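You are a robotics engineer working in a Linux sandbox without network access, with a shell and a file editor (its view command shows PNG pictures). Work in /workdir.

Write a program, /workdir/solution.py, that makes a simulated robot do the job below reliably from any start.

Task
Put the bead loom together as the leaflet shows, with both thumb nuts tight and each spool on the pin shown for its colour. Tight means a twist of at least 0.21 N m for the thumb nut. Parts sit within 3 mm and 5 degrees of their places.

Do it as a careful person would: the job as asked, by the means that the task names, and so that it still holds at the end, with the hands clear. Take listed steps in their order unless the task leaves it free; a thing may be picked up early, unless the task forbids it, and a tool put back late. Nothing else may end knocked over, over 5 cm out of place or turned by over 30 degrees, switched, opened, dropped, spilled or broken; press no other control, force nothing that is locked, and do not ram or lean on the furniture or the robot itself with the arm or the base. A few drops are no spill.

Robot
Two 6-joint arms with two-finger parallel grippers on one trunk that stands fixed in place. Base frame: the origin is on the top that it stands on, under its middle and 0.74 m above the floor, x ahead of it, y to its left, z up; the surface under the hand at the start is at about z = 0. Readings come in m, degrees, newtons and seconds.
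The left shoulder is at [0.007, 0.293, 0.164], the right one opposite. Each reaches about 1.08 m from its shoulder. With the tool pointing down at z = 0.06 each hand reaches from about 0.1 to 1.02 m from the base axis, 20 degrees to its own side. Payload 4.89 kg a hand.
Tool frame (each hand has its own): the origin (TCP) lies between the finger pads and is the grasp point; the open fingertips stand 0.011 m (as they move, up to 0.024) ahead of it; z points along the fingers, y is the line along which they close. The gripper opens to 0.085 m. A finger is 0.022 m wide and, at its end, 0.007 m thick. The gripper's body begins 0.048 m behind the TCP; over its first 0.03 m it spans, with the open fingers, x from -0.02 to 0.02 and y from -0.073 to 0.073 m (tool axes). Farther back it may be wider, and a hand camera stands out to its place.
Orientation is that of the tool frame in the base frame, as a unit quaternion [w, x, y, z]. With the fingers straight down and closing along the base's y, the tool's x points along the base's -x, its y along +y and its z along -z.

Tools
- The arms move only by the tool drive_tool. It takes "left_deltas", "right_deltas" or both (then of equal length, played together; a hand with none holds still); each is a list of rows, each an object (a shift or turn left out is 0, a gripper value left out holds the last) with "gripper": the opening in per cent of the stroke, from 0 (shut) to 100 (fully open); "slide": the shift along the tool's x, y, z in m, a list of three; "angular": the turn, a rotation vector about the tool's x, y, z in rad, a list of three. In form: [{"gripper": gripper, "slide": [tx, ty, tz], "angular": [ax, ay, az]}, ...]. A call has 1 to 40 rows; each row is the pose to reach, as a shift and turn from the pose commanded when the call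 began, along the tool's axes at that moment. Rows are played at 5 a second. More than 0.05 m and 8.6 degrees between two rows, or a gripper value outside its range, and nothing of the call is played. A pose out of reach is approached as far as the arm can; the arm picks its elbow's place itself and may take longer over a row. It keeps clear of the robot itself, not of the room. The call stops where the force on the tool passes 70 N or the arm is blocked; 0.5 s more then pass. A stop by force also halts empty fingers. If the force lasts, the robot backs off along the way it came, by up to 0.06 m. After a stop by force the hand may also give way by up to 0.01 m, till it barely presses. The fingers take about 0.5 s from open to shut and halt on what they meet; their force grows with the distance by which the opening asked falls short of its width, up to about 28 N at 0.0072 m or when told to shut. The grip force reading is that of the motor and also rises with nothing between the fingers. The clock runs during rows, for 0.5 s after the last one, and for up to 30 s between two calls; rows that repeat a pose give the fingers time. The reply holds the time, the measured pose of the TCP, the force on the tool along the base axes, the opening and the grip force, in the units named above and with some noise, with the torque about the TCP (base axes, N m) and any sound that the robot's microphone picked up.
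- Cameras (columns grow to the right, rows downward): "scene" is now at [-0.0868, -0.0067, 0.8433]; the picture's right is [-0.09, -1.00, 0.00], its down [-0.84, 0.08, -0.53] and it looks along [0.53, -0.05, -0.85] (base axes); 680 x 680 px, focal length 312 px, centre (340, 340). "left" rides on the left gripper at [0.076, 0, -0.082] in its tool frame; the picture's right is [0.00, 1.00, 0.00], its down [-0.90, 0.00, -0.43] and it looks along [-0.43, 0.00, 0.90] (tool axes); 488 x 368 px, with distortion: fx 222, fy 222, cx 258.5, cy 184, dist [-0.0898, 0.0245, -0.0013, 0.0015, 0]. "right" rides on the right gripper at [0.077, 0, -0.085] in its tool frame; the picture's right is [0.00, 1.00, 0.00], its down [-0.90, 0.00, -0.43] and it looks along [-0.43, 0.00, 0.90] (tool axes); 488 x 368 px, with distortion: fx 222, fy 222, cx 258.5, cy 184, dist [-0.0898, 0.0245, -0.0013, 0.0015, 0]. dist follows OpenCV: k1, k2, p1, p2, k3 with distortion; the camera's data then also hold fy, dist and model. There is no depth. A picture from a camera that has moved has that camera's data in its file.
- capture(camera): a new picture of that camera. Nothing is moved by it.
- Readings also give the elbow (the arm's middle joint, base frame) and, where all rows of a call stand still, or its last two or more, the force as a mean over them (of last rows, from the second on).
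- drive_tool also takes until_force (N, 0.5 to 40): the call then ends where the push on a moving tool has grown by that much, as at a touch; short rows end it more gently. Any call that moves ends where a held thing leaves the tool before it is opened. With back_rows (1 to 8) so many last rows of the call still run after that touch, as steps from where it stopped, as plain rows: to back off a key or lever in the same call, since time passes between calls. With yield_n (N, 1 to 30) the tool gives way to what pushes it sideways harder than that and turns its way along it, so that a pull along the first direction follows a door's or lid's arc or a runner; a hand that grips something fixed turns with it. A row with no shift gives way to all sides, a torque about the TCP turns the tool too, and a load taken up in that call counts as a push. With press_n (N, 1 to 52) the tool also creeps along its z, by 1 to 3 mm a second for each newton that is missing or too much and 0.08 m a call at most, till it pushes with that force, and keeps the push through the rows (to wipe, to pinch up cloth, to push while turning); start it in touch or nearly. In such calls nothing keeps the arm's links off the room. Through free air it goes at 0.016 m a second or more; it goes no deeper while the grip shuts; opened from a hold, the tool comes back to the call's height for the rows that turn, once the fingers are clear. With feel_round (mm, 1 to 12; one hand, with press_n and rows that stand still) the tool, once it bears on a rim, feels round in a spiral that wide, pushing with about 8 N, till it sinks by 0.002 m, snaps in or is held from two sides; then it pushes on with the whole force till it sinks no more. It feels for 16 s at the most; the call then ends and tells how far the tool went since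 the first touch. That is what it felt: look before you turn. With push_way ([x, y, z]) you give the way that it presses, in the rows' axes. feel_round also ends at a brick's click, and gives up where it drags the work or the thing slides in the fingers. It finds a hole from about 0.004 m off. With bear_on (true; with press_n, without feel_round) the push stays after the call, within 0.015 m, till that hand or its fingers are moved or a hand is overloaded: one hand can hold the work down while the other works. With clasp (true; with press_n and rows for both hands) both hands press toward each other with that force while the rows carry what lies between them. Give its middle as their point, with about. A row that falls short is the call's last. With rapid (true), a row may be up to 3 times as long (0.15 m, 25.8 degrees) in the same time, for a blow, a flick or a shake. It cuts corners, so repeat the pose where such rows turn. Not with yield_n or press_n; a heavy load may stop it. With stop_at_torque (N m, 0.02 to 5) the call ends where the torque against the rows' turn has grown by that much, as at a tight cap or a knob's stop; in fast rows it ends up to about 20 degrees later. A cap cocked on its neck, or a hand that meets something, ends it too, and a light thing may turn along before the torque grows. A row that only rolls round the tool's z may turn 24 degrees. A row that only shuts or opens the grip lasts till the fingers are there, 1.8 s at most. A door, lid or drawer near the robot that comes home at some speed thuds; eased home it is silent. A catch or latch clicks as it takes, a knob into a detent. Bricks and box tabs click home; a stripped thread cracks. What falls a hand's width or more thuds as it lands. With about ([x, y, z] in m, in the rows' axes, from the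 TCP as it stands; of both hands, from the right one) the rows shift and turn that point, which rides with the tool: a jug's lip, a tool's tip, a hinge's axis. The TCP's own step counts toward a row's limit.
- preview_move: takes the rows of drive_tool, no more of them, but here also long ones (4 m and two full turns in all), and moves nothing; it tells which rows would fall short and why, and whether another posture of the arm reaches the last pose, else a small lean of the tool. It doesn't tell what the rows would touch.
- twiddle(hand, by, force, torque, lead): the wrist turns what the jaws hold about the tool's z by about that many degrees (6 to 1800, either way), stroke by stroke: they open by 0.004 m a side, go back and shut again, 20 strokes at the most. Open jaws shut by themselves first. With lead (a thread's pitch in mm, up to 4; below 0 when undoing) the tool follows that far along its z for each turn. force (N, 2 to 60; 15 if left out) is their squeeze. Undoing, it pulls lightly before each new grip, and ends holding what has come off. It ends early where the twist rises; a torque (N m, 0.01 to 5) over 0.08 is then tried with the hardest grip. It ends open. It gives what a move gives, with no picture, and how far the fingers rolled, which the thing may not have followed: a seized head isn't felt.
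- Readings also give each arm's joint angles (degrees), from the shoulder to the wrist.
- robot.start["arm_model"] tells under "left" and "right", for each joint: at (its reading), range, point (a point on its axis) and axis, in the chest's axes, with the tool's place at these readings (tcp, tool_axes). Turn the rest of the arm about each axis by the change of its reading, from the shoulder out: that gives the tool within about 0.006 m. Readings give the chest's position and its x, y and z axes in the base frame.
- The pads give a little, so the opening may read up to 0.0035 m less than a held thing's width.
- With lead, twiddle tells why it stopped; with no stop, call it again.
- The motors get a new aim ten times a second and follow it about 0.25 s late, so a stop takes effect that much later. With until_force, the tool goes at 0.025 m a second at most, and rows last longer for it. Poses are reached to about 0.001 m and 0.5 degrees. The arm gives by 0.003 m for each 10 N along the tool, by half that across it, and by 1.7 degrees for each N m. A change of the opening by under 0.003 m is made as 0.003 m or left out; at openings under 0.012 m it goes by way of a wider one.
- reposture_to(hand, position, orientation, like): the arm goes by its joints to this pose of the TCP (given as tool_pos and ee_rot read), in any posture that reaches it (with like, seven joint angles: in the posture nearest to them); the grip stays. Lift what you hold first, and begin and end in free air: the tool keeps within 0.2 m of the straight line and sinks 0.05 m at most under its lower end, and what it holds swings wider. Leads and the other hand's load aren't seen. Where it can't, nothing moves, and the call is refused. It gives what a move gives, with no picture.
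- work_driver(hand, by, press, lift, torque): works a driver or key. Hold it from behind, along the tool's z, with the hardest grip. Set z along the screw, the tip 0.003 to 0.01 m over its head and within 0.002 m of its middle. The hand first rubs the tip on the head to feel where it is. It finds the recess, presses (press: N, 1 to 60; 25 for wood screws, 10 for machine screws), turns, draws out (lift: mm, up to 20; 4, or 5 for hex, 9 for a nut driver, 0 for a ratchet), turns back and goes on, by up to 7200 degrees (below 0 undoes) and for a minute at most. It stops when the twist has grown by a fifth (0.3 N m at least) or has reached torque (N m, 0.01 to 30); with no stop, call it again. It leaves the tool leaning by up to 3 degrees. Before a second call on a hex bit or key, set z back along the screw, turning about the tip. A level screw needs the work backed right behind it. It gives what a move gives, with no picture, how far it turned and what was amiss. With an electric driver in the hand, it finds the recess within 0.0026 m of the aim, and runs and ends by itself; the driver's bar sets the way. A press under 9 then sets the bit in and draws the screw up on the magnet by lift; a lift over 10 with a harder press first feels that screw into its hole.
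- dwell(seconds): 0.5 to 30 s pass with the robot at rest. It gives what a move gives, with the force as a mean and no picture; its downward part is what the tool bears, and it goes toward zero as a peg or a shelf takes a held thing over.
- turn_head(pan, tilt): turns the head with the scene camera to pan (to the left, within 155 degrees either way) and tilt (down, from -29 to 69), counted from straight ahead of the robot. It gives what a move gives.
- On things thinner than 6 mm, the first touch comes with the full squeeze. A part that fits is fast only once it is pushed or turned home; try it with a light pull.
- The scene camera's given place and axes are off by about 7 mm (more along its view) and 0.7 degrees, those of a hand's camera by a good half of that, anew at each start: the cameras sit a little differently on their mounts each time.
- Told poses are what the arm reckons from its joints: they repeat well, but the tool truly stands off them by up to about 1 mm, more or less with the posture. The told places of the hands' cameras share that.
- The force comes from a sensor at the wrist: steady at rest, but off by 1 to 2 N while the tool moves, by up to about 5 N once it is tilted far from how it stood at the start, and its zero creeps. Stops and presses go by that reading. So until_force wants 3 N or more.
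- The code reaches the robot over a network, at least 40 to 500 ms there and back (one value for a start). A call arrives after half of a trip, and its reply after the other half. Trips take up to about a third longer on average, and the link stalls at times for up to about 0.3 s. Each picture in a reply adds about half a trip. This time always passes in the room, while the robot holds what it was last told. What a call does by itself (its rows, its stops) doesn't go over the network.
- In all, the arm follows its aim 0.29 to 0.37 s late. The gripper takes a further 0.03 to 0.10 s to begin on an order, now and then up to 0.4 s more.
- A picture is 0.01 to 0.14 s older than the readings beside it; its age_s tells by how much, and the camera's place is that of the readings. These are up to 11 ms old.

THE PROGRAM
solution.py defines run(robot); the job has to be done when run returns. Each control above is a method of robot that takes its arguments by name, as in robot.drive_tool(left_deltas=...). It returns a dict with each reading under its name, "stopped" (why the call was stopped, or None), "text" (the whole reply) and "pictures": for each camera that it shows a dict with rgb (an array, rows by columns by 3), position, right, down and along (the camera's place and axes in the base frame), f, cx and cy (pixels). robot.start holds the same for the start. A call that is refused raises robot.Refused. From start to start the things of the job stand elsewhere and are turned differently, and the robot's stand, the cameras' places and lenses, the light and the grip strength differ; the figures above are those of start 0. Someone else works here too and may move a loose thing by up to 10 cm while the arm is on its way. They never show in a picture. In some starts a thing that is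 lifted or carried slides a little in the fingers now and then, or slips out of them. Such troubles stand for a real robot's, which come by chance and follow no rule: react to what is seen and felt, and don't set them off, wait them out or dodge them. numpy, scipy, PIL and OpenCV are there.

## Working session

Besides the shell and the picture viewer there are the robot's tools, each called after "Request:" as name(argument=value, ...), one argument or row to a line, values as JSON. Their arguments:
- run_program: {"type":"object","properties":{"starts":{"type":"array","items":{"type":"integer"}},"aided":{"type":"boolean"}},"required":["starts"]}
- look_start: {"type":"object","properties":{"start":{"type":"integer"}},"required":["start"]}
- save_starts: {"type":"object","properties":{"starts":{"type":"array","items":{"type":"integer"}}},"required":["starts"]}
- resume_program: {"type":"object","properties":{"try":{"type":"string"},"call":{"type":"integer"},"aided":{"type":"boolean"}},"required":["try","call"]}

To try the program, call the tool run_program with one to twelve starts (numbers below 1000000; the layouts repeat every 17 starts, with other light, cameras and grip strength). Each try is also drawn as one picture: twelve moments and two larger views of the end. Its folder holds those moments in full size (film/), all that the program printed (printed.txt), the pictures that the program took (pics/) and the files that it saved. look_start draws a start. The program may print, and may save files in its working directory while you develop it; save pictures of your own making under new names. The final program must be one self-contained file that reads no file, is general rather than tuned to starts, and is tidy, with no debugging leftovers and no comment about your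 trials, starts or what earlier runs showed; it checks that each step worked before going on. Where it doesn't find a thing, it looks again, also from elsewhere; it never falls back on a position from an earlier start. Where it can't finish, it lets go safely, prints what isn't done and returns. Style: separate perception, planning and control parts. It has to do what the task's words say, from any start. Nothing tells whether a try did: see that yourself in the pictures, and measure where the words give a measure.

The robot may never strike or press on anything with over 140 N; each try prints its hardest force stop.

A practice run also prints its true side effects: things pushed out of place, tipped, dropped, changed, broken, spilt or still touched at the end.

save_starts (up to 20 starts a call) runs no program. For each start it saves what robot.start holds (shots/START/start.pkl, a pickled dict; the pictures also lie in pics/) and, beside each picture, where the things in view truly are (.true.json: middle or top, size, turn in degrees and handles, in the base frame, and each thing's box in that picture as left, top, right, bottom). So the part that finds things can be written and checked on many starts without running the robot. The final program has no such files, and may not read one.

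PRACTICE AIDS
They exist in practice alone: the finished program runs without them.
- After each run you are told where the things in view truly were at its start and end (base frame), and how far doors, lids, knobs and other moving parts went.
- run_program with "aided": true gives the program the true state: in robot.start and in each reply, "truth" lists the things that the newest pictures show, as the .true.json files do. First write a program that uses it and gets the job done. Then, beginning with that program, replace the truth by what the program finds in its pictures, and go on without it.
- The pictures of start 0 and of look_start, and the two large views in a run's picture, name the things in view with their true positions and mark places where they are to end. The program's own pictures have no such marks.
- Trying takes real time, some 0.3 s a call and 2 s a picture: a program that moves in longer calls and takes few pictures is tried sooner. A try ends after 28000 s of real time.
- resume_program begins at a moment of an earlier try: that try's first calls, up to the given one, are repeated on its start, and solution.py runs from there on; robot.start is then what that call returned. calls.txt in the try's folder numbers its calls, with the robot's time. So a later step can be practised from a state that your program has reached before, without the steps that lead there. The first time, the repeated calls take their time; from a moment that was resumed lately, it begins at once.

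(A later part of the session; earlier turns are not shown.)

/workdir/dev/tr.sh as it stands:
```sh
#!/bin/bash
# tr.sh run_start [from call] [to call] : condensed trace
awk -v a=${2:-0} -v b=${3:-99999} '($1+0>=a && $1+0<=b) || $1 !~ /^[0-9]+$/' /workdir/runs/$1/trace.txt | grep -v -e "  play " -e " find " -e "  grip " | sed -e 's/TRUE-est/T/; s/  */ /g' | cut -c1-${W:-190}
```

```bash
cd /workdir && cat src/d_search.py
```

```text
# ======================================================================================================
# Perception: searching the pictures for things
# ======================================================================================================

CELL = 4 * MM
CHART = np.stack(np.meshgrid(np.arange(0.0, 0.68, CELL), np.arange(-0.64, 0.64, CELL), indexing="ij"), -1)
KIT = ("frame", "frame", "red", "blue", "dish", "roller", "roller", "comb", "comb", "nut", "nut")
# The telltale material of each kind of part, the size of its patch, and how many such patches are worth a closer look.
MARKS = {"frame": ("walnut", 0.085, 3), "nut": ("black", 0.028, 4), "roller": ("black", 0.022, 8), "comb": ("brass", 0.05, 4),
         "red": ("red", 0.03, 3), "blue": ("blue", 0.03, 4), "dish": ("china", 0.045, 4)}
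SPOOL_DRAWINGS = ((-0.05, 0.134), (-0.095, 0.052))
LYING = spread((8, 8, 0.1), (0.05, 0.05, 4))
SETTLING = spread((5, 5, 3), (12, 12, 10))
NUDGED = spread((2, 2, 0.2), (0.05, 0.05, 1))
PLAY = spread((0.7, 0.7, 0.3), (0.2, 0.2, 1))
GRIPPED = spread((1, 0.4, 1.2), (0.4, 1.5, 0.4))

Fit = namedtuple("Fit", "share count doubt body")


def from_shoulders(points):
    return np.hypot(points[..., 0] - 0.06, np.abs(points[..., 1]) - 0.42)


def in_work_area(points):
    x, y = points[..., 0], np.abs(points[..., 1])
    return (x > 0.05) & (x < 0.6) & (y < 0.58) & (from_shoulders(points) > 0.09) & (np.hypot(x, y) > 0.11)


def relief(bodies):
    """The height of what lies uppermost in each cell of the chart, with rims and thin things left out."""
    sky = np.array([0.3, 0.0, 30.0])
    rays = unit(np.dstack([CHART, np.zeros(CHART.shape[:2])]).reshape(-1, 3) - sky)
    heights = sky[2] + cast(sky, rays, [body for body in bodies if body.kind != "leaflet"])[0] * rays[:, 2]
    return cv2.erode(np.maximum(heights, 0).reshape(CHART.shape[:2]), np.ones((3, 3)))


def cell_of(points):
    index = np.clip(np.round((points[..., :2] - CHART[0, 0]) / CELL), 0, np.subtract(CHART.shape[:2], 1)).astype(int)
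    return index[..., 0], index[..., 1]


class Survey:
    """A view at half size, beside what it should show if only the known bodies were there."""

    def __init__(self, view, known):
        height, width = view.image.shape[:2]
        self.view, self.size = view, (height // 2, width // 2)
        self.rays = view.rays(np.stack(np.meshgrid(np.arange(0.5, width, 2), np.arange(0.5, height, 2)), -1))
        self.tints = tint(cv2.resize(view.image, self.size[::-1], interpolation=cv2.INTER_AREA))
        self.range, self.material = np.full(self.size, 99.0, np.float32), np.zeros(self.size, np.uint8)
        self.add(list(known) + view.blockers)
        self.inside = in_work_area(view.pose[:3, 3] + self.range[..., None] * self.rays.reshape(*self.size, 3))

    def add(self, bodies):
        reach, material, _ = (a.reshape(self.size) for a in cast(self.view.pose[:3, 3], self.rays, bodies))
        self.material, self.range = np.where(reach < self.range, material, self.material), np.minimum(reach, self.range)

    def shows(self, *names):
        """Where one of these materials is expected, give or take a pixel."""
        return cv2.dilate(np.isin(self.material, [MATERIALS.index(n) for n in names]).astype(np.uint8), np.ones((3, 3))) > 0

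    def likelihoods(self):
        """The log-likelihood of each material, with the colour cast and the shadows taken out."""
        off = self.tints - TINTS[self.material]
        ground = self.inside & (self.material <= MATERIALS.index("pine"))
        colour_cast = np.median(off[ground], 0) if ground.any() else np.zeros(3, np.float32)
        off -= colour_cast
        plain = (ground & (np.linalg.norm(off[..., 1:], axis=2) < 0.25)).astype(np.float32)
        around = cv2.GaussianBlur(off[..., 0] * plain, (0, 0), 12) / (cv2.GaussianBlur(plain, (0, 0), 12) + 1e-4)
        light = np.clip(128 + 100 * np.where(plain > 0, off[..., 0], around), 0, 255).astype(np.uint8)
        even = self.tints - colour_cast
        even[..., 0] -= (cv2.medianBlur(light, 35) - 128.0) / 100

        def likelihood(mean, scatter):
            return -5.5 * np.log1p(np.sum(((even - np.float32(mean)) / np.float32(scatter)) ** 2, -1) / 8) - np.log(np.prod(scatter))

        return np.stack([np.max([likelihood(*look) for look in {LOOKS[name], GLOSSY_LOOKS[name]}], 0) for name in MATERIALS], -1)

    def evidence(self):
        """For each pixel and material, from -1 to 1, whether that material explains it better than the known bodies do."""
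        expected = np.stack([self.shows(name) for name in MATERIALS], -1)
        gain = np.tanh((self.likelihoods - np.where(expected, self.likelihoods, -99).max(-1, keepdims=True)) / 4)
        return gain * ~self.shows("robot", "paper")[..., None]

    def cells(self, points):
        """The pixels that show the points, as an index, and whether each point is in plain sight."""
        pixels = self.view.project(points)
        column, row = np.moveaxis(np.clip((pixels + 0.5) / 2, 0, np.array(self.size[::-1]) - 1).astype(int), -1, 0)
        unhidden = np.linalg.norm(points - self.view.pose[:3, 3], axis=-1) < self.range[row, column] + 8 * MM
        return (row, column), self.view.contains(pixels, 1) & unhidden


def chart(surveys, images, height):
    """The mean of the images as seen from above, on a level at that height; not-a-number pixels are left out."""
    total, count = np.zeros(CHART.shape[:2], np.float32), np.full(CHART.shape[:2], 0.5, np.float32)
    for survey, image in zip(surveys, images):
        index, seen = survey.cells(np.dstack([CHART, np.full(CHART.shape[:2], height)]))
        seen &= np.isfinite(image[index])
        total, count = total + np.where(seen, image[index], 0), count + seen
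    return (total / count).astype(np.float32)


def best_rectangle(values, size, yaws, allowed):
    """The flat pose at which a rectangle's rim best parts high values inside it from low ones outside."""
    half = int(np.hypot(*size) / 2 / CELL) + 6
    offsets = np.stack(np.meshgrid(*[np.arange(-half, half + 1) * CELL] * 2, indexing="ij"), -1)
    best = -np.inf, None
    for yaw in yaws:
        beyond = np.max(np.abs(offsets @ turn(Z, yaw)[:2, :2]) - np.divide(size, 2), -1)
        inner, outer = (beyond < 0) & (beyond > -0.02), (beyond > 0) & (beyond < 0.012)
        scores = cv2.filter2D(values, -1, inner / inner.sum() - outer / outer.sum(), borderType=cv2.BORDER_CONSTANT)
        index = np.unravel_index(np.argmax(np.where(allowed, scores, -np.inf)), scores.shape)
        best = max(best, (scores[index], flat_pose(*CHART[index], 0, yaw)), key=lambda entry: entry[0])
    return best[1]


def colourfulness(survey):
    """From -1 for the grey table to 1 for wood."""
    warmth = survey.tints[..., 1] + survey.tints[..., 2]
    grey = np.percentile(warmth[survey.inside & (survey.material == 0)], 20)
    return np.clip((warmth - grey - 0.2) / 0.12, -1, 1)


def find_boards(surveys):
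    wood = chart(surveys, map(colourfulness, surveys), BOARD_TOP * MM)
    return [Body("board", best_rectangle(wood, (0.24, 0.22), range(45, 135, 3), side * CHART[..., 1] > 0.15), board_shape(side))
            for side in (1, -1)]


def find_bed(surveys, boards):
    """The bed's outline; which way round it lies is still open."""
    wood = chart(surveys, map(colourfulness, surveys), BED_TOP * MM)
    wood[relief(boards) > MM] = -0.5
    return Body("bed", best_rectangle(wood, (0.344, 0.12), range(0, 180, 3), in_work_area(CHART)))


def on_leaflet(across, up):
    """Points of the leaflet's printed face: across from its middle towards the viewer's right, and up from its foot."""
    across, up = np.broadcast_arrays(across, up)
    return np.stack([0.5 * up, -across, 6.5 * MM + 0.865 * up], -1)


def find_leaflet(surveys):
    """The leaflet, by its white margin along the foot and up both sides."""
    along, up = np.linspace(-0.2, 0.2, 16), np.linspace(0.01, 0.12, 16)
    inside = np.array([on_leaflet(along, 0.004), on_leaflet(-0.205, up), on_leaflet(0.205, up)])
    outside = np.array([on_leaflet(along, -0.007), on_leaflet(-0.217, up), on_leaflet(0.217, up)])
    shifts = np.stack(np.meshgrid(np.arange(0.3, 0.62, CELL), np.arange(-0.2, 0.2, 1.5 * CELL), [0.0]), -1).reshape(-1, 1, 1, 3)
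    best = -np.inf, None
    for yaw in range(-6, 7, 2):
        total, count = 0.0, 4.0
        for survey in surveys:
            if survey.view.contains(survey.view.project(np.array([0.45, 0.0, 0.0]))):
                (inner, inner_seen), (outer, outer_seen) = (survey.cells(carry(turn(Z, yaw), p) + shifts) for p in (inside, outside))
                step = np.tanh((survey.tints[..., 0][inner] - survey.tints[..., 0][outer]) / 0.06)
                step = np.where(colourfulness(survey)[inner] < 0.9, step, np.minimum(step, 0))
                total, count = total + np.sum(step * inner_seen * outer_seen, 2), count + np.sum(inner_seen & outer_seen, 2)
        scores = (total / count) @ (2, 1, 1)
        best = max(best, (scores.max(), flat_pose(*shifts[scores.argmax(), 0, 0], yaw)), key=lambda entry: entry[0])
    return Body("leaflet", best[1])


def read_spool_order(views, leaflet):
    """The spools' colours from left to right, with the dish in front, as the leaflet draws them; None if unclear."""
    vote = 0.0
    for view, (across, up) in itertools.product(views, SPOOL_DRAWINGS):
        grid = np.meshgrid(across + np.arange(-0.03, 0.03, MM), up + np.arange(-0.012, 0.012, MM))
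        points = carry(leaflet.pose, on_leaflet(*grid))
        eye, pixels = view.pose[:3, 3], view.project(points)
        if view.contains(pixels).all() and np.all(cast(eye, unit(points[::4, ::4].reshape(-1, 3) - eye), view.blockers)[2] < 0):
            redness = cv2.blur(tint(sample(view.image, pixels))[..., 2], (5, 5))
            if np.ptp(redness) > 0.6:
                vote += np.sign(grid[0].flat[redness.argmin()] - grid[0].flat[redness.argmax()])
    return None if abs(vote) < 2 else ("red", "blue") if vote > 0 else ("blue", "red")


def turn_bed_right(views, bed, others):
    """Of the two ways round, keeps the one whose ring the pictures show."""
    def shown(pose):
        outlines = [Outline(view, Body("ring", pose), [bed.moved(pose), *others]) for view in views]
        for outline in outlines:
            outline.search(2.5)
        return support(outlines)[0]
    bed.pose = max((bed.pose, bed.pose @ turn(Z, 180)), key=shown)


def facing_points(body, eye):
    """Points spread evenly over the side of a body that faces the eye, their materials, and the area each stands for."""
    size = body.shape.bounds[1] - body.shape.bounds[0]
    spacing = np.sqrt(size @ np.roll(size, 1) / 200)
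    ahead = unit(body.middle - eye)
    across = unit(np.cross(ahead, (0.6, 0.8, 0.0)))
    steps = np.arange(-body.radius, body.radius, spacing)
    targets = body.middle + steps[:, None, None] * across + steps[:, None] * np.cross(ahead, across)
    rays = unit(targets.reshape(-1, 3) - eye)
    reach, material, owner = cast(eye, rays, [body])
    return (eye + reach[:, None] * rays)[owner == 0], material[owner == 0], spacing ** 2


def weigh(body, shifts, surveys, evidence):
    """For each shift of a body, the evidence summed over its visible area in all views; and the sum of its magnitude."""
    total, area = np.zeros(len(shifts)), np.zeros(len(shifts))
    for survey, gains in zip(surveys, evidence):
        if survey.view.contains(survey.view.project(body.middle), -25):
            points, material, share = facing_points(body, survey.view.pose[:3, 3])
            index, seen = survey.cells(points + shifts[:, None])
            votes = share * gains[(*index, material)] * seen
            total, area = total + votes.sum(1), area + np.abs(votes).sum(1)
    return total, area


def likely_places(kind, surveys, evidence, ground):
    """Places at which a blob of the kind's telltale material stands out, the clearest first."""
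    name, size, count = MARKS[kind]
    material = MATERIALS.index(name)
    marks = [np.maximum(gains[..., material], 0) * np.exp((survey.likelihoods[..., material] - survey.likelihoods.max(-1)) / 3)
             for survey, gains in zip(surveys, evidence)]
    values = np.maximum(*(chart(surveys, marks, ground + height) for height in (0.006, 0.022)))
    values = cv2.GaussianBlur(values, (0, 0), size / 4 / CELL) - cv2.GaussianBlur(values, (0, 0), size / 1.5 / CELL)
    values *= in_work_area(CHART)
    places, least = [], max(0.01, 0.2 * values.max())
    while len(places) < count and values.max() > least:
        places.append(CHART[np.unravel_index(np.argmax(values), values.shape)])
        values[np.linalg.norm(CHART - places[-1], axis=2) < size] = 0
    return places


def resting(kind, orientation, place, ground):
    """A body that lies turned like this on a level, with its middle over the place."""
    body = Body(kind, orientation)
    return body.moved(shift(*(place[:2] - body.middle[:2]), ground - body.bottom) @ orientation)


def guess_near(kind, place, way, surveys, evidence, ground):
    """The body near the place that lies this way and best explains the evidence, with its score."""
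    steps = np.arange(-6, 7) * (Body(kind, np.eye(4)).radius / 9 if kind != "roller" else 2 * MM)
    grid = np.stack(np.meshgrid(steps, steps), -1).reshape(-1, 2)
    options = []
    for yaw in np.arange(0, way.yaw_span or 1, 8 if kind in ("roller", "comb") else 20):
        orientation = turn(Z, yaw) @ way.turn
        centre = place + (0.052 * orientation[:2, 1] if kind == "roller" else 0)
        body = resting(kind, orientation, centre, 0.0)
        skin = carry(body.pose, body.shape.skin[::5])
        shifts = np.c_[grid, np.max(ground[cell_of(skin[:, :2] + grid[:, None])] - skin[:, 2], 1).clip(0)]
        totals, _ = weigh(body, shifts, surveys, evidence)
        options.append((totals.max() * (1 - way.doubt), body.moved(shift(*shifts[totals.argmax()]) @ body.pose), way))
    return max(options, key=lambda option: option[0])


def about_middle(body, rotation):
    return body.moved(shift(*body.middle) @ rotation @ shift(*-body.middle) @ body.pose)


def levelled(body, known):
    """The body in the nearest of its ways to lie, on what is under it; None if that is not close."""
    poses = body.pose @ np.array(SYMMETRIES[body.kind])
    up = max((pose[:3, :3] @ way.turn[2, :3] for pose in poses for way in RESTS[body.kind]), key=lambda way_up: way_up[2])
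    level = about_middle(body, rest(up, 0, 0).turn)
    drop = cast(body.middle, -Z[None], known)[0][0] - (level.middle[2] - level.bottom)
    return level.moved(raised(level.pose, -drop)) if abs(drop) < 0.005 else None


def rim_contrasts(dish, views, known):
    """For each view that shows the upper face of a dish, how much brighter it is at the rim than farther in."""
    face = dish.pose @ shift(0, 0, 0.02 * (dish.pose[2, 2] > 0))
    spokes = carry(face, np.array([[spin[:3, 0] * radius * MM for radius in (23, 22, 21, 18.5, 17)] for spin in spins(Z, 15)]))
    contrasts = []
    for view in views:
        eye, pixels = view.pose[:3, 3], view.project(spokes)
        unhidden = cast(eye, unit(spokes[:, 1] - eye), known + view.blockers)[0] > np.linalg.norm(spokes[:, 1] - eye, axis=1)
        brightness = tint(sample(view.image, pixels))[view.contains(pixels).all(1) & unhidden, :, 0]
        if len(brightness) > 10:
            contrasts.append(np.median(brightness[:, :3].max(1) - brightness[:, 3:].mean(1)))
    return contrasts


def unlikeliness(body, known):
    """A charge for a pose in which a body hangs in the air or sinks into the table."""
    afloat = min([body.bottom] + [body.gap(other, 0.02) for other in known])
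    return 15 * max(afloat - 3 * MM, 0) + (body.bottom < -3 * MM)


def settle(body, views, known, reaches=(6, 4, 2.5, 1.5)):
    """Fits a loose body as lying level; or as leaning or turned over, if that is clearly better. Returns the support."""
    known = [other for other in known if other is not body]

    def fitted(trial, widths, doubt, wider=()):
        fit(views, [loosened(trial, widths)], known, reaches=wider + reaches)
        return Fit(*support(fit(views, [loosened(trial, widths)], known, reaches=reaches[-3:])), doubt, trial)

    margin = 0.05 + 0.2 / max(1, sum(view.contains(view.project(body.middle)) for view in views))
    level = levelled(body, known)
    options = [fitted(level, LYING, 0.0)] if level else []
    if level is None or np.linalg.norm(difference(body.pose, level.pose) / spread(0.5, 0.5)) > 1:
        options.append(fitted(body.moved(body.pose), LYING, margin / 2))
    flat = max(options, key=lambda option: option.share)
    for wider in [(), (14, 11, 9, 7)][:1 + (flat.share < 0.6 and body.kind == "frame")]:
        options.append(fitted(body.moved(flat.body.pose), SETTLING, flat.doubt + margin, wider))
    best = max(options, key=lambda option: option.share - option.doubt - unlikeliness(option.body, known))
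    over = about_middle(best.body, turn(best.body.pose[:3, 0], 180))
    if body.kind == "nut":
        twin = fitted(over, PLAY, 0.0)
        best = twin if (twin.share - 0.35) * twin.count > 1.15 * (best.share - 0.35) * best.count + 5 else best
    if body.kind == "dish" and abs(over.pose[2, 2]) > 0.7:
        contrasts = rim_contrasts(over, views, known)
        if max(contrasts, default=0) > 0.07 if over.pose[2, 2] > 0 else len(contrasts) > 1 and max(contrasts) < 0.035:
            best = fitted(over, PLAY, 0.0)
    body.pose = best.body.pose
    return best.share, best.count


def find_part(kind, surveys, known):
    """The part of that kind which best explains what the known bodies leave unexplained; None if there is none."""
    evidence, views = [survey.evidence() for survey in surveys], [survey.view for survey in surveys]
    ground, floor = relief(known), relief([body for body in known if body.kind in ("bed", "board")])
    places = likely_places(kind, surveys, evidence, ground)
    best_merit, best = 0.0, None
    for ways in (RESTS[kind][:1], RESTS[kind][1:]):
        guesses = [guess_near(kind, place, way, surveys, evidence, ground) for place in places for way in ways]
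        tried = []
        for score, body, way in sorted(guesses, key=lambda guess: -guess[0]):
            if score <= 0 or len(tried) == 5 or any(way is w and np.linalg.norm(body.middle - m) < 0.01 for m, w in tried):
                continue
            tried.append((body.middle, way))
            share, count = settle(body, views, known)
            (total,), (weight,) = weigh(body, np.zeros((1, 3)), surveys, evidence)
            merit = (share - way.doubt) * count / (count + 20)
            if total > 0.2 * weight and merit > max(best_merit, 0.42) and body.middle[2] > floor[cell_of(body.middle)]:
                best_merit, best = merit, body
            if best_merit > 0.78:
                break
        if best_merit > 0.66:
            break
    return best


def locate_held(body, view, tool, known):
    """Finds out whether a part has slid down the pads that hold it, or turned between them. Returns whether it fits.

    One picture tells less about a small part than the grip does, so its pose is only changed for a clear reason.
    """
    pads, downward = tool @ shift(0, 0, 0.012), unit(tool[2, 1] * tool[:3, 1] - Z)

    def refined(trial, doubt):
        share, count = support(fit([view], [loosened(trial, GRIPPED, pads)], known, reaches=(4, 2.5, 1.5, 1.5)))
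        return share - doubt, count, trial

    share, count, best = max((refined(body.moved(shift(*(slip * downward)) @ body.pose), 0.07 * (slip > 0))
                              for slip in (0, 0.003, 0.006, 0.009)), key=lambda option: option[0])
    slip = (best.middle - body.middle) @ downward
    pose = best.pose if count > 200 else shift(*(slip * downward * (slip > 0.002))) @ body.pose
    if share < 0.5:
        turned = body.moved(body.pose)
        fit([view], [loosened(turned, spread((6, 0.4, 6), (0.4, 12, 0.4)), pads)], known, reaches=(20, 14, 9, 6, 4))
        other_share, other_count, _ = refined(turned, 0.0)
        if other_share * other_count / (other_count + 15) > 0.62:
            share, pose = other_share, turned.pose
    body.pose = pose
    return share > 0.22 or count < 60


def glance(body, views, known, reach=3):
    """The support for a body where it is believed to be, give or take a little."""
    trial = body.moved(body.pose)
    others = [b for b in known if b is not body]
    return support(fit(views, [loosened(trial, spread((2, 2, 1), 1))], others, reaches=(2 * reach, reach, 1.5)))


class Scene:
    """What is known to be where."""

    def __init__(self, views, mounts):
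        surveys = [Survey(view, []) for view in views]
        self.boards, self.leaflet, self.parts = find_boards(surveys), find_leaflet(surveys), []
        self.bed = find_bed(surveys, self.boards)
        fit(views, [loosened(b, LYING) for b in (*self.boards, self.bed)], self.visible, mounts, reaches=(12, 10, 6, 4))
        turn_bed_right(views, self.bed, self.boards)
        fit(views, [loosened(self.leaflet, spread((10, 20, 0.1), (0.05, 0.05, 3)))], self.visible, reaches=(10, 6, 4))
        outlines = fit(views, [loosened(b, LYING) for b in self.visible], (), mounts, reaches=(4, 2.5, 1.5, 1.5))
        spool_order = read_spool_order(views, self.leaflet)
        self.sure = spool_order is not None and support([o for o in outlines if o.body is self.bed])[0] > 0.45
        self.steps = leaflet_steps(self.bed, spool_order or ())
        self.seats = [seat for step in self.steps for seat in step]

    @property
    def visible(self):
        return [self.bed, *self.boards, self.leaflet, *self.parts]

    @property
    def missing(self):
        kinds = list(KIT)
        for part in self.parts:
            kinds.remove(part.kind)
        return kinds

    def loose(self, kind):
        return [part for part in self.parts if part.kind == kind and all(seat.part is not part for seat in self.seats)]

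    def search(self, views):
        """Looks for all parts whose place is unknown."""
        surveys = [Survey(view, self.visible) for view in views] if self.missing else []
        for kind in self.missing:
            part = find_part(kind, surveys, self.visible)
            if part:
                self.parts.append(part)
                for survey in surveys:
                    survey.add([part])

    def reseat(self):
        """Lets the seated parts go along with the bed."""
        for seat in self.seats:
            if seat.part:
                seat.part.pose = seat.pose

    def refit_loom(self, views, others=(), reaches=(6, 4, 2.5, 1.5, 1.5)):
        """Refits the bed with its frames as one. Returns whether they are still about where they were."""
        self.reseat()
        members = [self.bed] + [frame.part for frame in self.steps[0] if frame.part]
        loom, known = joined(members), [body for body in (*self.visible, *others) if body not in members]
        share, count = support(fit(views, [loosened(loom, NUDGED)], known, reaches=reaches))
        if share < 0.4 and count > 30:
            return False
        self.bed.pose = loom.pose
        self.reseat()
        return True

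    def track(self, views, seat, others=()):
        """Refits the loom, and then the frame that bears the seat. Returns whether they are there."""
        there = self.refit_loom(views, others)
        if there and seat.host.kind == "frame":
            fit(views, [loosened(seat.host.part, PLAY)], [*self.visible, *others], reaches=(2.5, 1.5, 1.5))
        return there

    def confirm(self, part, views):
        """Refits a loose part, and lets the last view have the last word. Returns whether the part is there."""
        trial, others = part.moved(part.pose), [body for body in self.visible if body is not part]
        share, count = settle(trial, views, others, reaches=(10, 6, 3, 1.5))
        if count < 30:
            return True
        last = trial.moved(trial.pose)
        last_share, last_count = support(fit(views[-1:], [loosened(last, PLAY)], others, reaches=(2, 1.5)))
        edge_on = part.kind == "comb" and part.pose[2, 2] > 0.8
        there = share > 0.45 and (last_share > 0.28 or last_count < 30 or edge_on)
        if there:
            part.pose = (last if last_share > 0.28 else trial).pose
        return there

    def sits(self, part, seat, views, least=0.45):
        """Whether the views show the part in the seat, with at least that support; None if they hardly show the place."""
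        trial = part.moved(seat.pose)
        share, count = settle(trial, views, [body for body in self.visible if body is not part], reaches=(5, 3, 2, 1.5))
        return bool(share > least and seat.holds(trial)) if count > 40 else None

    def refind_bed(self, views):
        """Follows the bed if it has been pushed a little, and searches for it if it has gone farther."""
        if self.refit_loom(views) or self.refit_loom(views, reaches=(20, 14, 9, 6, 4, 2.5, 1.5)):
            return
        bed = find_bed([Survey(view, [self.leaflet]) for view in views], self.boards)
        fit(views, [loosened(bed, LYING)], self.boards, reaches=(12, 10, 6, 4))
        if bed.pose[:3, 0] @ self.bed.pose[:3, 0] < 0:
            bed.pose = bed.pose @ turn(Z, 180)
        before, self.bed.pose = self.bed.pose, bed.pose
        if not self.refit_loom(views):
            self.bed.pose = before
            self.reseat()

    def fill_seats(self, views):
        """Finds out which of the parts that count as loose are in fact seated."""
        for seat in self.seats:
            if seat.part is None and seat.host.part:
                near = [part for part in self.loose(seat.kind) if np.linalg.norm(seat.offset(part)) < 0.02]
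                seat.part = next((part for part in near if self.sits(part, seat, views)), None)
        self.reseat()

    def revise(self, views):
        """Checks the seats, forgets the loose parts that the views show to be gone, and searches for what is missing."""
        if not views:
            return
        self.refind_bed(views)
        for seat in self.seats:
            fastened = seat.tight or any(other.part for other in self.seats if other.host is seat)
            if seat.part and not fastened and self.sits(seat.part, seat, views, 0.3) is False:
                seat.part = None
        self.fill_seats(views)
        fit(views, [loosened(board, NUDGED) for board in self.boards], self.visible)
        glances = [(part, *glance(part, views, self.visible)) for kind in RESTS for part in self.loose(kind)]
        doubted = [(part, share) for part, share, count in glances if count > 60 and share < 0.58]
        for part, _ in doubted:
            self.parts.remove(part)
        self.search(views)
        for part, share in doubted:
            if share > 0.42 and part.kind in self.missing:
                self.parts.append(part)
        self.fill_seats(views)
```

```bash
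cd /workdir && W=230 dev/tr.sh 019_start63 206 256 | grep -v -e "## " -e glance -e "settle3 frame" -e "None 0.0" | head -30; grep -n "nut" src/b_shapes.py | head -20; sed -n '/^RESTS/,/^SYMM/p' src/b_shapes.py; grep -A8 "^SYMM" src/b_shapes.py; cat dev/see.py
```

```text
206 450 plan nut (207.5,-232.1,16.3 y0.0 t0.0) None 0.9s
206 450 plan nut (207.5,-232.1,16.3 y0.0 t0.0) None 1.5s
206 450 plan nut (207.5,-232.1,16.3 y0.0 t0.0) None 1.4s
206 450 plan nut (207.5,-232.1,16.3 y0.0 t0.0) None 2.6s
224 497 plan nut (199.5,-207.7,-0.0 y-0.0 t0.0) -> (274.2,-105.7,34.0 y-77.3 t0.0) cost 0.3 g0.0 w28 take (199.5,-207.7,27.9 y-135.0 t0.0) put (274.2,-105.6,62.0 y-77.3 t0.0) op 38/44 0.1s
230 506 settle2 nut 0.99 181 [0.07 0.62 16.45|-180.0 0.0 0.0] (199.9,-208.2,16.4 y-135.0 t0.0) T [ 0.1 1.2 -0.4] yaw 72.0 tilt 180
230 506 MISHAP there is no room to grip the nut that way
230 506 plan nut (200.2,-207.8,16.5 y-135.0 t0.0) None 1.8s
230 506 plan nut (200.2,-207.8,16.5 y-135.0 t0.0) None 2.4s
236 535 settle2 nut 1.00 177 [-0.19 0.12 0.41|-0.0 0.0 0.0] (200.3,-207.7,16.1 y-165.0 t0.0) T [-0.3 0.7 -0.1] yaw 72.0 tilt 180
236 535 MISHAP there is no room to grip the nut that way
236 535 plan nut (200.5,-207.9,16.1 y-165.0 t0.0) None 2.7s
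236 535 plan nut (200.5,-207.9,16.1 y-165.0 t0.0) None 5.7s
236 535 plan nut (200.5,-207.9,16.1 y-165.0 t0.0) None 3.5s
236 535 plan nut (200.5,-207.9,16.1 y-165.0 t0.0) None 4.8s
252 580 plan nut (178.8,-195.4,16.1 y-165.0 t0.0) None 1.4s
252 580 plan nut (178.8,-195.4,16.1 y-165.0 t0.0) None 2.5s
252 580 plan nut (178.8,-195.4,16.1 y-165.0 t0.0) None 1.6s
252 580 plan nut (178.8,-195.4,16.1 y-165.0 t0.0) None 3.1s
252 580 MISHAP the nut cannot be gripped where it lies
9:         "walnut": ((2.22, 0.40, 0.68), (0.16, 0.09, 0.09)), "brass": ((2.27, 1.05, 0.68), (0.13, 0.28, 0.13)),
17:GLOSSY_LOOKS = {**LOOKS, "walnut": ((2.47, 0.22, 0.46), (0.1, 0.06, 0.08)), "rim": ((2.35, 0.13, 0.14), (0.1, 0.06, 0.07))}
142:    shape = Shape().box((-50, 50), (-42, 42), (0.8, PLATE_TOP), "walnut")
150:            shape.prism(outline, low, high, "walnut", "y")
155:def nut_shape():
225:SHAPES = {"bed": bed_shape(), "frame": frame_shape(), "nut": nut_shape(),
293:         "nut": [rest(Z, 0, 0), rest(-Z, 0, 0.05)] + [rest((1, 0, up), 360, 0.1) for up in (1.5, 0.63, 0, -0.5)],
297:SYMMETRIES = {"frame": spins(Z, 360), "comb": spins(Z, 180), "nut": spins(Z, 15), "dish": spins(Z, 15),
355:    nuts = [Seat(f"{name} thumb nut", "nut", frame, at(STUD_X - FRAME_X, 0, PLATE_TOP), 3, THREAD) for name, frame in ends]
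362:    return [frames, nuts, rollers, combs, spools, [Seat("bead dish", "dish", base, at(0, RING_Y, BED_TOP), RING_TOP - BED_TOP)]]
RESTS = {"frame": [rest(Z, 360, 0)] + [rest(up, 360, 0.1) for up in (-X, Y, -Y, -Z, (1, 0, -0.8))],
         "nut": [rest(Z, 0, 0), rest(-Z, 0, 0.05)] + [rest((1, 0, up), 360, 0.1) for up in (1.5, 0.63, 0, -0.5)],
         "roller": [rest(Z, 360, 0)], "comb": [rest(Z, 180, 0), rest(X, 360, 0.1)],
         "red": SPOOL_RESTS, "blue": SPOOL_RESTS, "dish": [rest(Z, 0, 0), rest(-Z, 0, 0.1), rest(X, 360, 0.1)]}
SPOOL_SYMMETRIES = [spin @ flip for spin in spins(Z, 15) for flip in spins(X, 180)]
SYMMETRIES = {"frame": spins(Z, 360), "comb": spins(Z, 180), "nut": spins(Z, 15), "dish": spins(Z, 15),
SYMMETRIES = {"frame": spins(Z, 360), "comb": spins(Z, 180), "nut": spins(Z, 15), "dish": spins(Z, 15),
              "roller": [spin @ flip for spin in spins(Y, 15) for flip in spins(Z, 180)],
              "red": SPOOL_SYMMETRIES, "blue": SPOOL_SYMMETRIES}


def misalignment(body, pose):
    """By what angle a part misses a pose, leaving aside the turns under which it looks the same."""
    axes = {"frame": [X, Z], "comb": [X, Z], "roller": [Y]}.get(body.kind, [Z])
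    changes = inverse(body.pose) @ pose @ np.array(SYMMETRIES[body.kind])
exec(open('/workdir/dev/looks.py').read())
# see.py run:n ...   believed scene before the fit; env S scale, C columns, B box "x0,y0,x1,y1" in flipped px, K kinds
ims=[]; S=float(os.environ.get('S',1.5)); box=os.environ.get('B'); kinds=os.environ.get('K')
for a in sys.argv[1:]:
    run,n=a.split(':'); L=load_looks(run); v,K,held=look_scene(L,int(n)); K+= [held] if held else []
    im=draw(v,[b for b in K if b.kind!='leaflet' and (not kinds or b.kind in kinds.split(','))],K,S=S,gain=float(os.environ.get('G',1)))
    if box: x0,y0,x1,y1=(int(int(t)*S) for t in box.split(',')); im=im[y0:y1,x0:x1].copy()
    cv2.putText(im,a,(5,15),0,.5,(255,255,0)); ims.append(im)
save(ims,int(os.environ.get('C',2)))
```

```bash
cd /workdir && python3 - <<'E'
import pickle,numpy as np
L=pickle.load(open('runs/019_start63/looks.pkl','rb'))
for x in L:
    if x['n']<232:
        t=[(np.round(np.array(t['centre'])*1000,1).tolist(),t['tilt'],t['yaw']) for t in x['truth'] or [] if t['name']=='thumb nut' and t['centre'][1]<-.15]
        if t: print(x['n'],x['side'],x['caller'],(x['tool'][:3,3]*1000).round(),t)
E
sed -n '/^def nut_shape/,/^def /p' src/b_shapes.py; sed -n '/^def rest/,/^SPOOL_RESTS/p' src/b_shapes.py
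```

```text
7 left look_from [366.   0. 258.] [([206.0, -232.0, 13.0], 61, -34.0)]
10 left look_from [238.  50. 239.] [([206.0, -232.0, 13.0], 61, -34.0)]
13 left look_from [283. 304. 190.] [([206.0, -232.0, 13.0], 61, -34.0)]
16 left look_from [296. 307. 154.] [([206.0, -232.0, 13.0], 61, -34.0)]
19 left look_from [257. 126. 191.] [([206.0, -232.0, 13.0], 61, -34.0)]
22 left look_from [279. 323. 182.] [([206.0, -232.0, 13.0], 61, -34.0)]
27 right look_from [240. -49. 240.] [([206.0, -232.0, 13.0], 61, -34.0)]
30 right look_from [ 284. -305.  190.] [([206.0, -232.0, 13.0], 61, -34.0)]
33 right look_from [ 296. -307.  153.] [([206.0, -232.0, 13.0], 61, -34.0)]
36 right look_from [ 257. -126.  192.] [([206.0, -232.0, 13.0], 61, -34.0)]
39 right look_from [ 280. -323.  181.] [([206.0, -232.0, 13.0], 61, -34.0)]
42 right look_from [ 336. -330.  153.] [([206.0, -232.0, 13.0], 61, -34.0)]
45 right take [ 342. -331.  122.] [([206.0, -232.0, 13.0], 61, -34.0)]
55 right look_from [ 340. -284.  173.] [([206.0, -232.0, 13.0], 61, -34.0)]
58 right look_from [ 321. -299.  173.] [([206.0, -232.0, 13.0], 61, -34.0)]
61 right look_from [ 340. -311.  174.] [([206.0, -232.0, 13.0], 61, -34.0)]
64 right look_from [ 327. -299.  153.] [([206.0, -232.0, 13.0], 61, -34.0)]
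67 right take [ 334. -301.  120.] [([206.0, -232.0, 13.0], 61, -34.0)]
74 right sight [ 246. -150.  120.] [([206.0, -232.0, 13.0], 61, -34.0)]
79 right check [ 245. -150.  130.] [([206.0, -232.0, 13.0], 61, -34.0)]
82 right look_from [ 244. -143.  163.] [([206.0, -232.0, 13.0], 61, -34.0)]
87 left look_from [304. 254. 153.] [([206.0, -232.0, 13.0], 61, -34.0)]
90 left take [297. 254. 121.] [([206.0, -232.0, 13.0], 61, -34.0)]
97 left sight [266. 105. 120.] [([206.0, -232.0, 13.0], 61, -34.0)]
102 left check [266. 104. 134.] [([206.0, -232.0, 13.0], 61, -34.0)]
105 left look_from [194.  80. 163.] [([206.0, -232.0, 13.0], 61, -34.0)]
108 left look_from [236. 311. 126.] [([206.0, -232.0, 13.0], 61, -34.0)]
111 left take [251. 334.  82.] [([206.0, -232.0, 13.0], 61, -34.0)]
121 left look_from [253. 345. 173.] [([206.0, -232.0, 13.0], 61, -34.0)]
124 left look_from [240. 331. 173.] [([206.0, -232.0, 13.0], 61, -34.0)]
127 left look_from [273. 279. 163.] [([206.0, -232.0, 13.0], 61, -34.0)]
130 left look_from [239. 300. 126.] [([206.0, -232.0, 13.0], 61, -34.0)]
133 left take [264. 324.  83.] [([206.0, -232.0, 13.0], 61, -34.0)]
143 left look_from [280. 162. 173.] [([206.0, -232.0, 13.0], 61, -34.0)]
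146 left look_from [260. 149. 173.] [([206.0, -232.0, 13.0], 61, -34.0)]
149 left look_from [280. 135. 173.] [([206.0, -232.0, 13.0], 61, -34.0)]
158 left look_from [356. 100. 172.] [([206.0, -232.0, 13.0], 61, -34.0)]
161 left look_from [337. 113. 173.] [([206.0, -232.0, 13.0], 61, -34.0)]
164 left look_from [356. 126. 172.] [([206.0, -232.0, 13.0], 61, -34.0)]
167 left look_from [361. 150. 117.] [([206.0, -232.0, 13.0], 61, -34.0)]
170 left take [352. 114.  70.] [([206.0, -232.0, 13.0], 61, -34.0)]
173 left look_from [356. 100. 173.] [([206.0, -232.0, 13.0], 61, -34.0)]
176 left look_from [338. 113. 173.] [([206.0, -232.0, 13.0], 61, -34.0)]
179 left look_from [356. 126. 173.] [([206.0, -232.0, 13.0], 61, -34.0)]
182 left look_from [356. 126. 173.] [([206.0, -232.0, 13.0], 61, -34.0)]
185 left look_from [338. 113. 173.] [([206.0, -232.0, 13.0], 61, -34.0)]
188 left look_from [357. 100. 173.] [([206.0, -232.0, 13.0], 61, -34.0)]
191 left look_from [357. 100. 173.] [([206.0, -232.0, 13.0], 61, -34.0)]
194 left look_from [337. 112. 173.] [([206.0, -232.0, 13.0], 61, -34.0)]
197 left look_from [356. 127. 173.] [([206.0, -232.0, 13.0], 61, -34.0)]
200 left look_from [357. 126. 173.] [([206.0, -232.0, 13.0], 61, -34.0)]
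203 left look_from [337. 113. 174.] [([206.0, -232.0, 13.0], 61, -34.0)]
206 left look_from [357. 100. 173.] [([206.0, -232.0, 13.0], 61, -34.0)]
218 right look_from [ 177. -158.  173.] [([200.0, -207.0, 8.0], 180, 72.0)]
221 right look_from [ 158. -171.  173.] [([200.0, -207.0, 8.0], 180, 72.0)]
224 right look_from [ 177. -185.  173.] [([200.0, -207.0, 8.0], 180, 72.0)]
227 right look_from [ 184. -143.  117.] [([200.0, -207.0, 8.0], 180, 72.0)]
230 right take [ 199. -208.   73.] [([200.0, -207.0, 8.0], 180, 72.0)]
def nut_shape():
    shape = Shape(2).cylinder((0, 0), 13.6, 6, 16, "black").cylinder((0, 0), 9.8, 0.05, 6, "black")
    return shape.cylinder((0, 0), 3.1, 16, 16.05, "pit").cylinder((0, 0), 3.1, 0, 0.05, "pit")


def roller_shape():
def rest(up, yaw_span, doubt):
    """A way to lie: the turn that brings a direction of the part upward, the yaws that differ, and how unusual it is."""
    return Rest(turn(unit(np.cross(up, Z) + 1e-9 * X), angle_between(np.array(up, float), Z)), yaw_span, doubt)


Rest = namedtuple("Rest", "turn yaw_span doubt")
SPOOL_RESTS = [rest(Z, 0, 0), rest(X, 180, 0.05)]
```

```bash
cd /workdir && W=200 dev/tr.sh 019_start58 243 315 | grep -v -e "## " -e glance -e "settle3 frame" -e "None 0.0" | head -8; grep " find roller" runs/019_start58/trace.txt | cut -c1-120; S=1.3 C=2 python3 dev/see.py 019_start58:246 019_start58:252 019_start58:255 019_start58:258
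```

```text
243 465 SOUND ['heard: thud']
243 465 MISHAP DEV DROP roller
252 475 settle3 nut 0.84 180 [-2.06 1.40 1.46|-0.1 0.0 -0.0] (223.5,48.0,36.1 y94.6 t0.0) T [ 0.5 1. -2.1] yaw -25.0 tilt 0
252 475 settle3 nut 0.90 241 [0.26 -0.85 1.47|0.1 -0.0 -0.0] (237.5,-119.6,36.0 y-85.4 t0.0) T [ 0.5 -0.4 -2.1] yaw -29.0 tilt 0
252 475 plan roller (423.0,-183.3,11.5 y-11.5 t0.0) None 9.5s
252 475 plan roller (423.0,-183.3,11.5 y-11.5 t0.0) None 9.0s
252 475 plan roller (423.0,-183.3,11.5 y-11.5 t0.0) None 9.9s
252 475 plan roller (423.0,-183.3,11.5 y-11.5 t0.0) None 14.1s
 39    42    find roller (285.3,314.8,20.5 y89.9 t0.0) (0.6989620759901184, 504)
 39    42    find roller (321.8,-425.1,20.4 y-86.6 t0.0) (0.6485768213014917, 502)
252   475    find roller (423.0,-183.3,11.5 y-11.5 t0.0) (0.8596042328410678, 27)
534  1258    find roller None None
```

View /tmp/a.png

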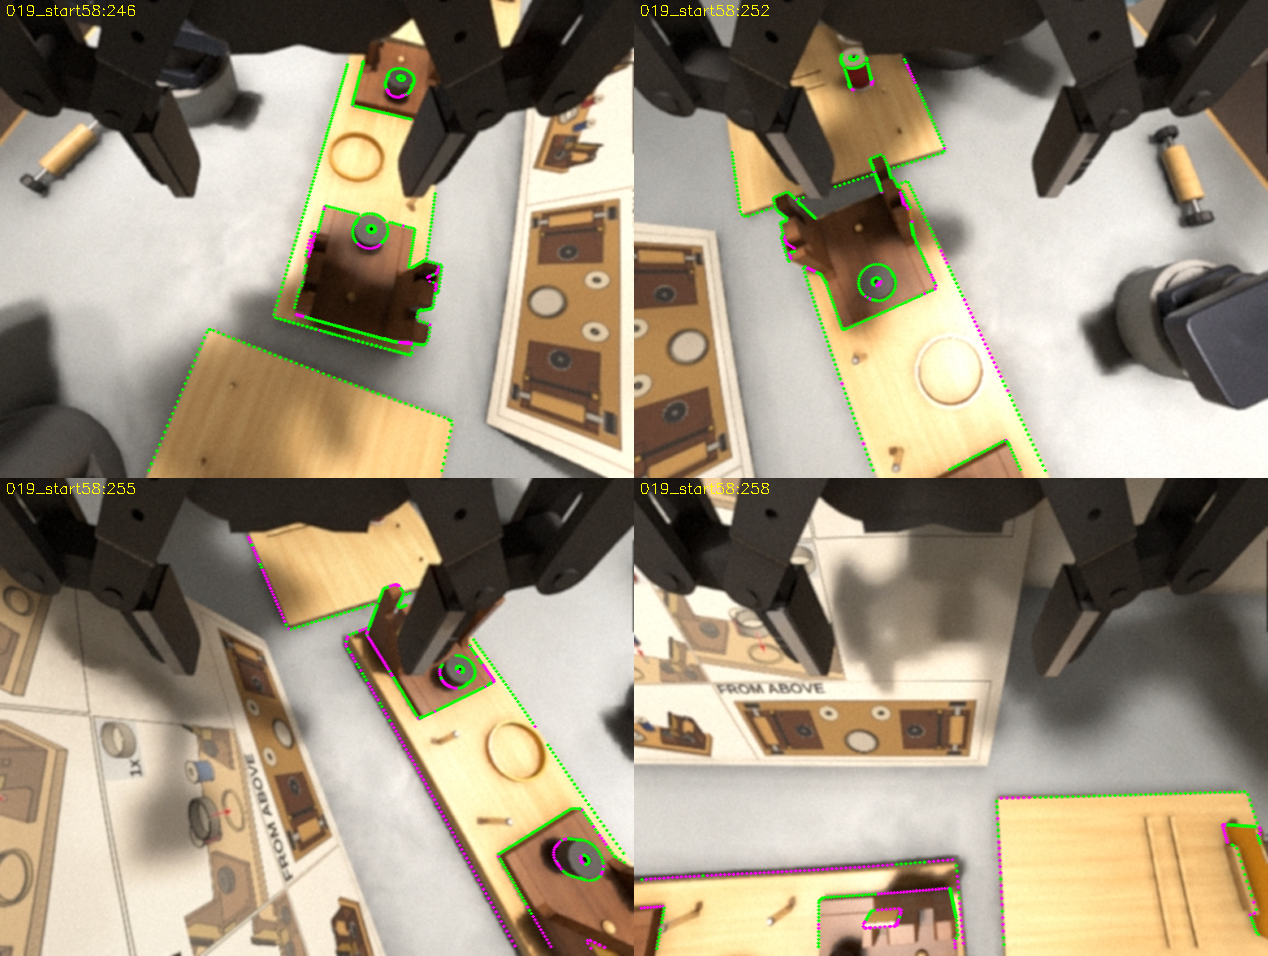

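```bash
cd /workdir && W=200 dev/tr.sh 019_start62 304 335 | grep -v -e "## " -e "settle3 frame" -e "settle3 nut" -e "settle3 roller" -e "None 0.0" | head -14; grep " find comb" runs/019_start62/trace.txt | cut -c1-120; W=200 dev/tr.sh 019_start60 213 282 | grep -v -e "## " -e "settle3 frame" -e "None 0.0" | awk '!/plan.*None/ || c++<3' | head; S=1.3 C=3 B=60,60,430,368 python3 dev/see.py 019_start62:310 019_start62:319 019_start62:326 019_start60:219 019_start60:273 019_start51:322
```

```text
304 531 SOUND ['heard: thud']
304 531 MISHAP DEV DROP comb
313 543 glance blue 0.15 327 (347.1,125.0,18.2 y-0.1 t0.0)
313 543 plan comb (298.6,144.4,13.6 y86.1 t2.0) -> (245.7,86.6,72.1 y86.0 t0.0) cost 3.6 g0.6 w6 take (319.4,144.1,47.8 y175.0 t29.3) put (266.9,85.2,106.1 y176.0 t30.0) op 16/16 2.5s
313 543 plan comb (298.6,144.4,13.6 y86.1 t2.0) -> (245.7,86.6,72.1 y86.0 t0.0) cost 3.6 g0.6 w6 take (319.4,144.1,47.8 y175.0 t29.3) put (266.9,85.2,106.1 y176.0 t30.0) op 16/16 2.6s
316 551 glance comb 0.45 189 (298.6,144.4,13.6 y86.1 t2.0)
319 555 settle2 comb 0.45 295 [3.43 -0.08 -0.92|-7.1 -1.1 9.0] (298.9,147.8,12.6 y95.1 t7.7) T [ 3.2 -4. -17.2] yaw -94.0 tilt 51
319 555 MISHAP the comb is not where it was
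329 568 glance comb 0.45 468 (298.6,144.4,13.6 y86.1 t2.0)
329 568 plan comb (300.1,157.1,2.3 y86.0 t53.0) None 1.9s
329 568 plan comb (300.1,157.1,2.3 y86.0 t53.0) None 1.5s
329 568 plan comb (300.1,157.1,2.3 y86.0 t53.0) None 2.0s
329 568 plan comb (300.1,157.1,2.3 y86.0 t53.0) None 1.5s
329 568 MISHAP the comb cannot be gripped where it lies
 39    40    find comb (336.1,-449.6,8.9 y90.1 t0.0) (0.8835380944704797, 587)
 39    40    find comb (334.1,380.9,8.9 y90.3 t0.0) (0.678763176211478, 584)
313   543    find comb (298.6,144.4,13.6 y86.1 t2.0) (0.4695419669151306, 480)
329   568    find comb (300.1,157.1,2.3 y86.0 t53.0) (0.817844808101654, 540)
213 386 MISHAP DEV DROP nut
222 396 plan nut (303.2,-80.4,29.3 y2.3 t0.0) None 6.0s
222 396 plan nut (303.2,-80.4,29.3 y2.3 t0.0) None 4.0s
222 396 plan nut (303.2,-80.4,29.3 y2.3 t0.0) None 4.0s
222 396 MISHAP the nut cannot be gripped where it lies
231 433 MISHAP the nut cannot be gripped where it lies
240 466 MISHAP the nut cannot be gripped where it lies
249 498 MISHAP the nut cannot be gripped where it lies
258 531 MISHAP the nut cannot be gripped where it lies
267 563 plan nut (303.2,-80.4,29.3 y2.3 t0.0) -> (280.0,-30.1,34.8 y-84.1 t0.1) cost 3.9 g0.3 w28 take (298.0,-80.6,59.5 y-177.7 t15.0) put (275.3,-31.9,65.1 y-159.1 t14.9) op 44/44 6.2s
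```

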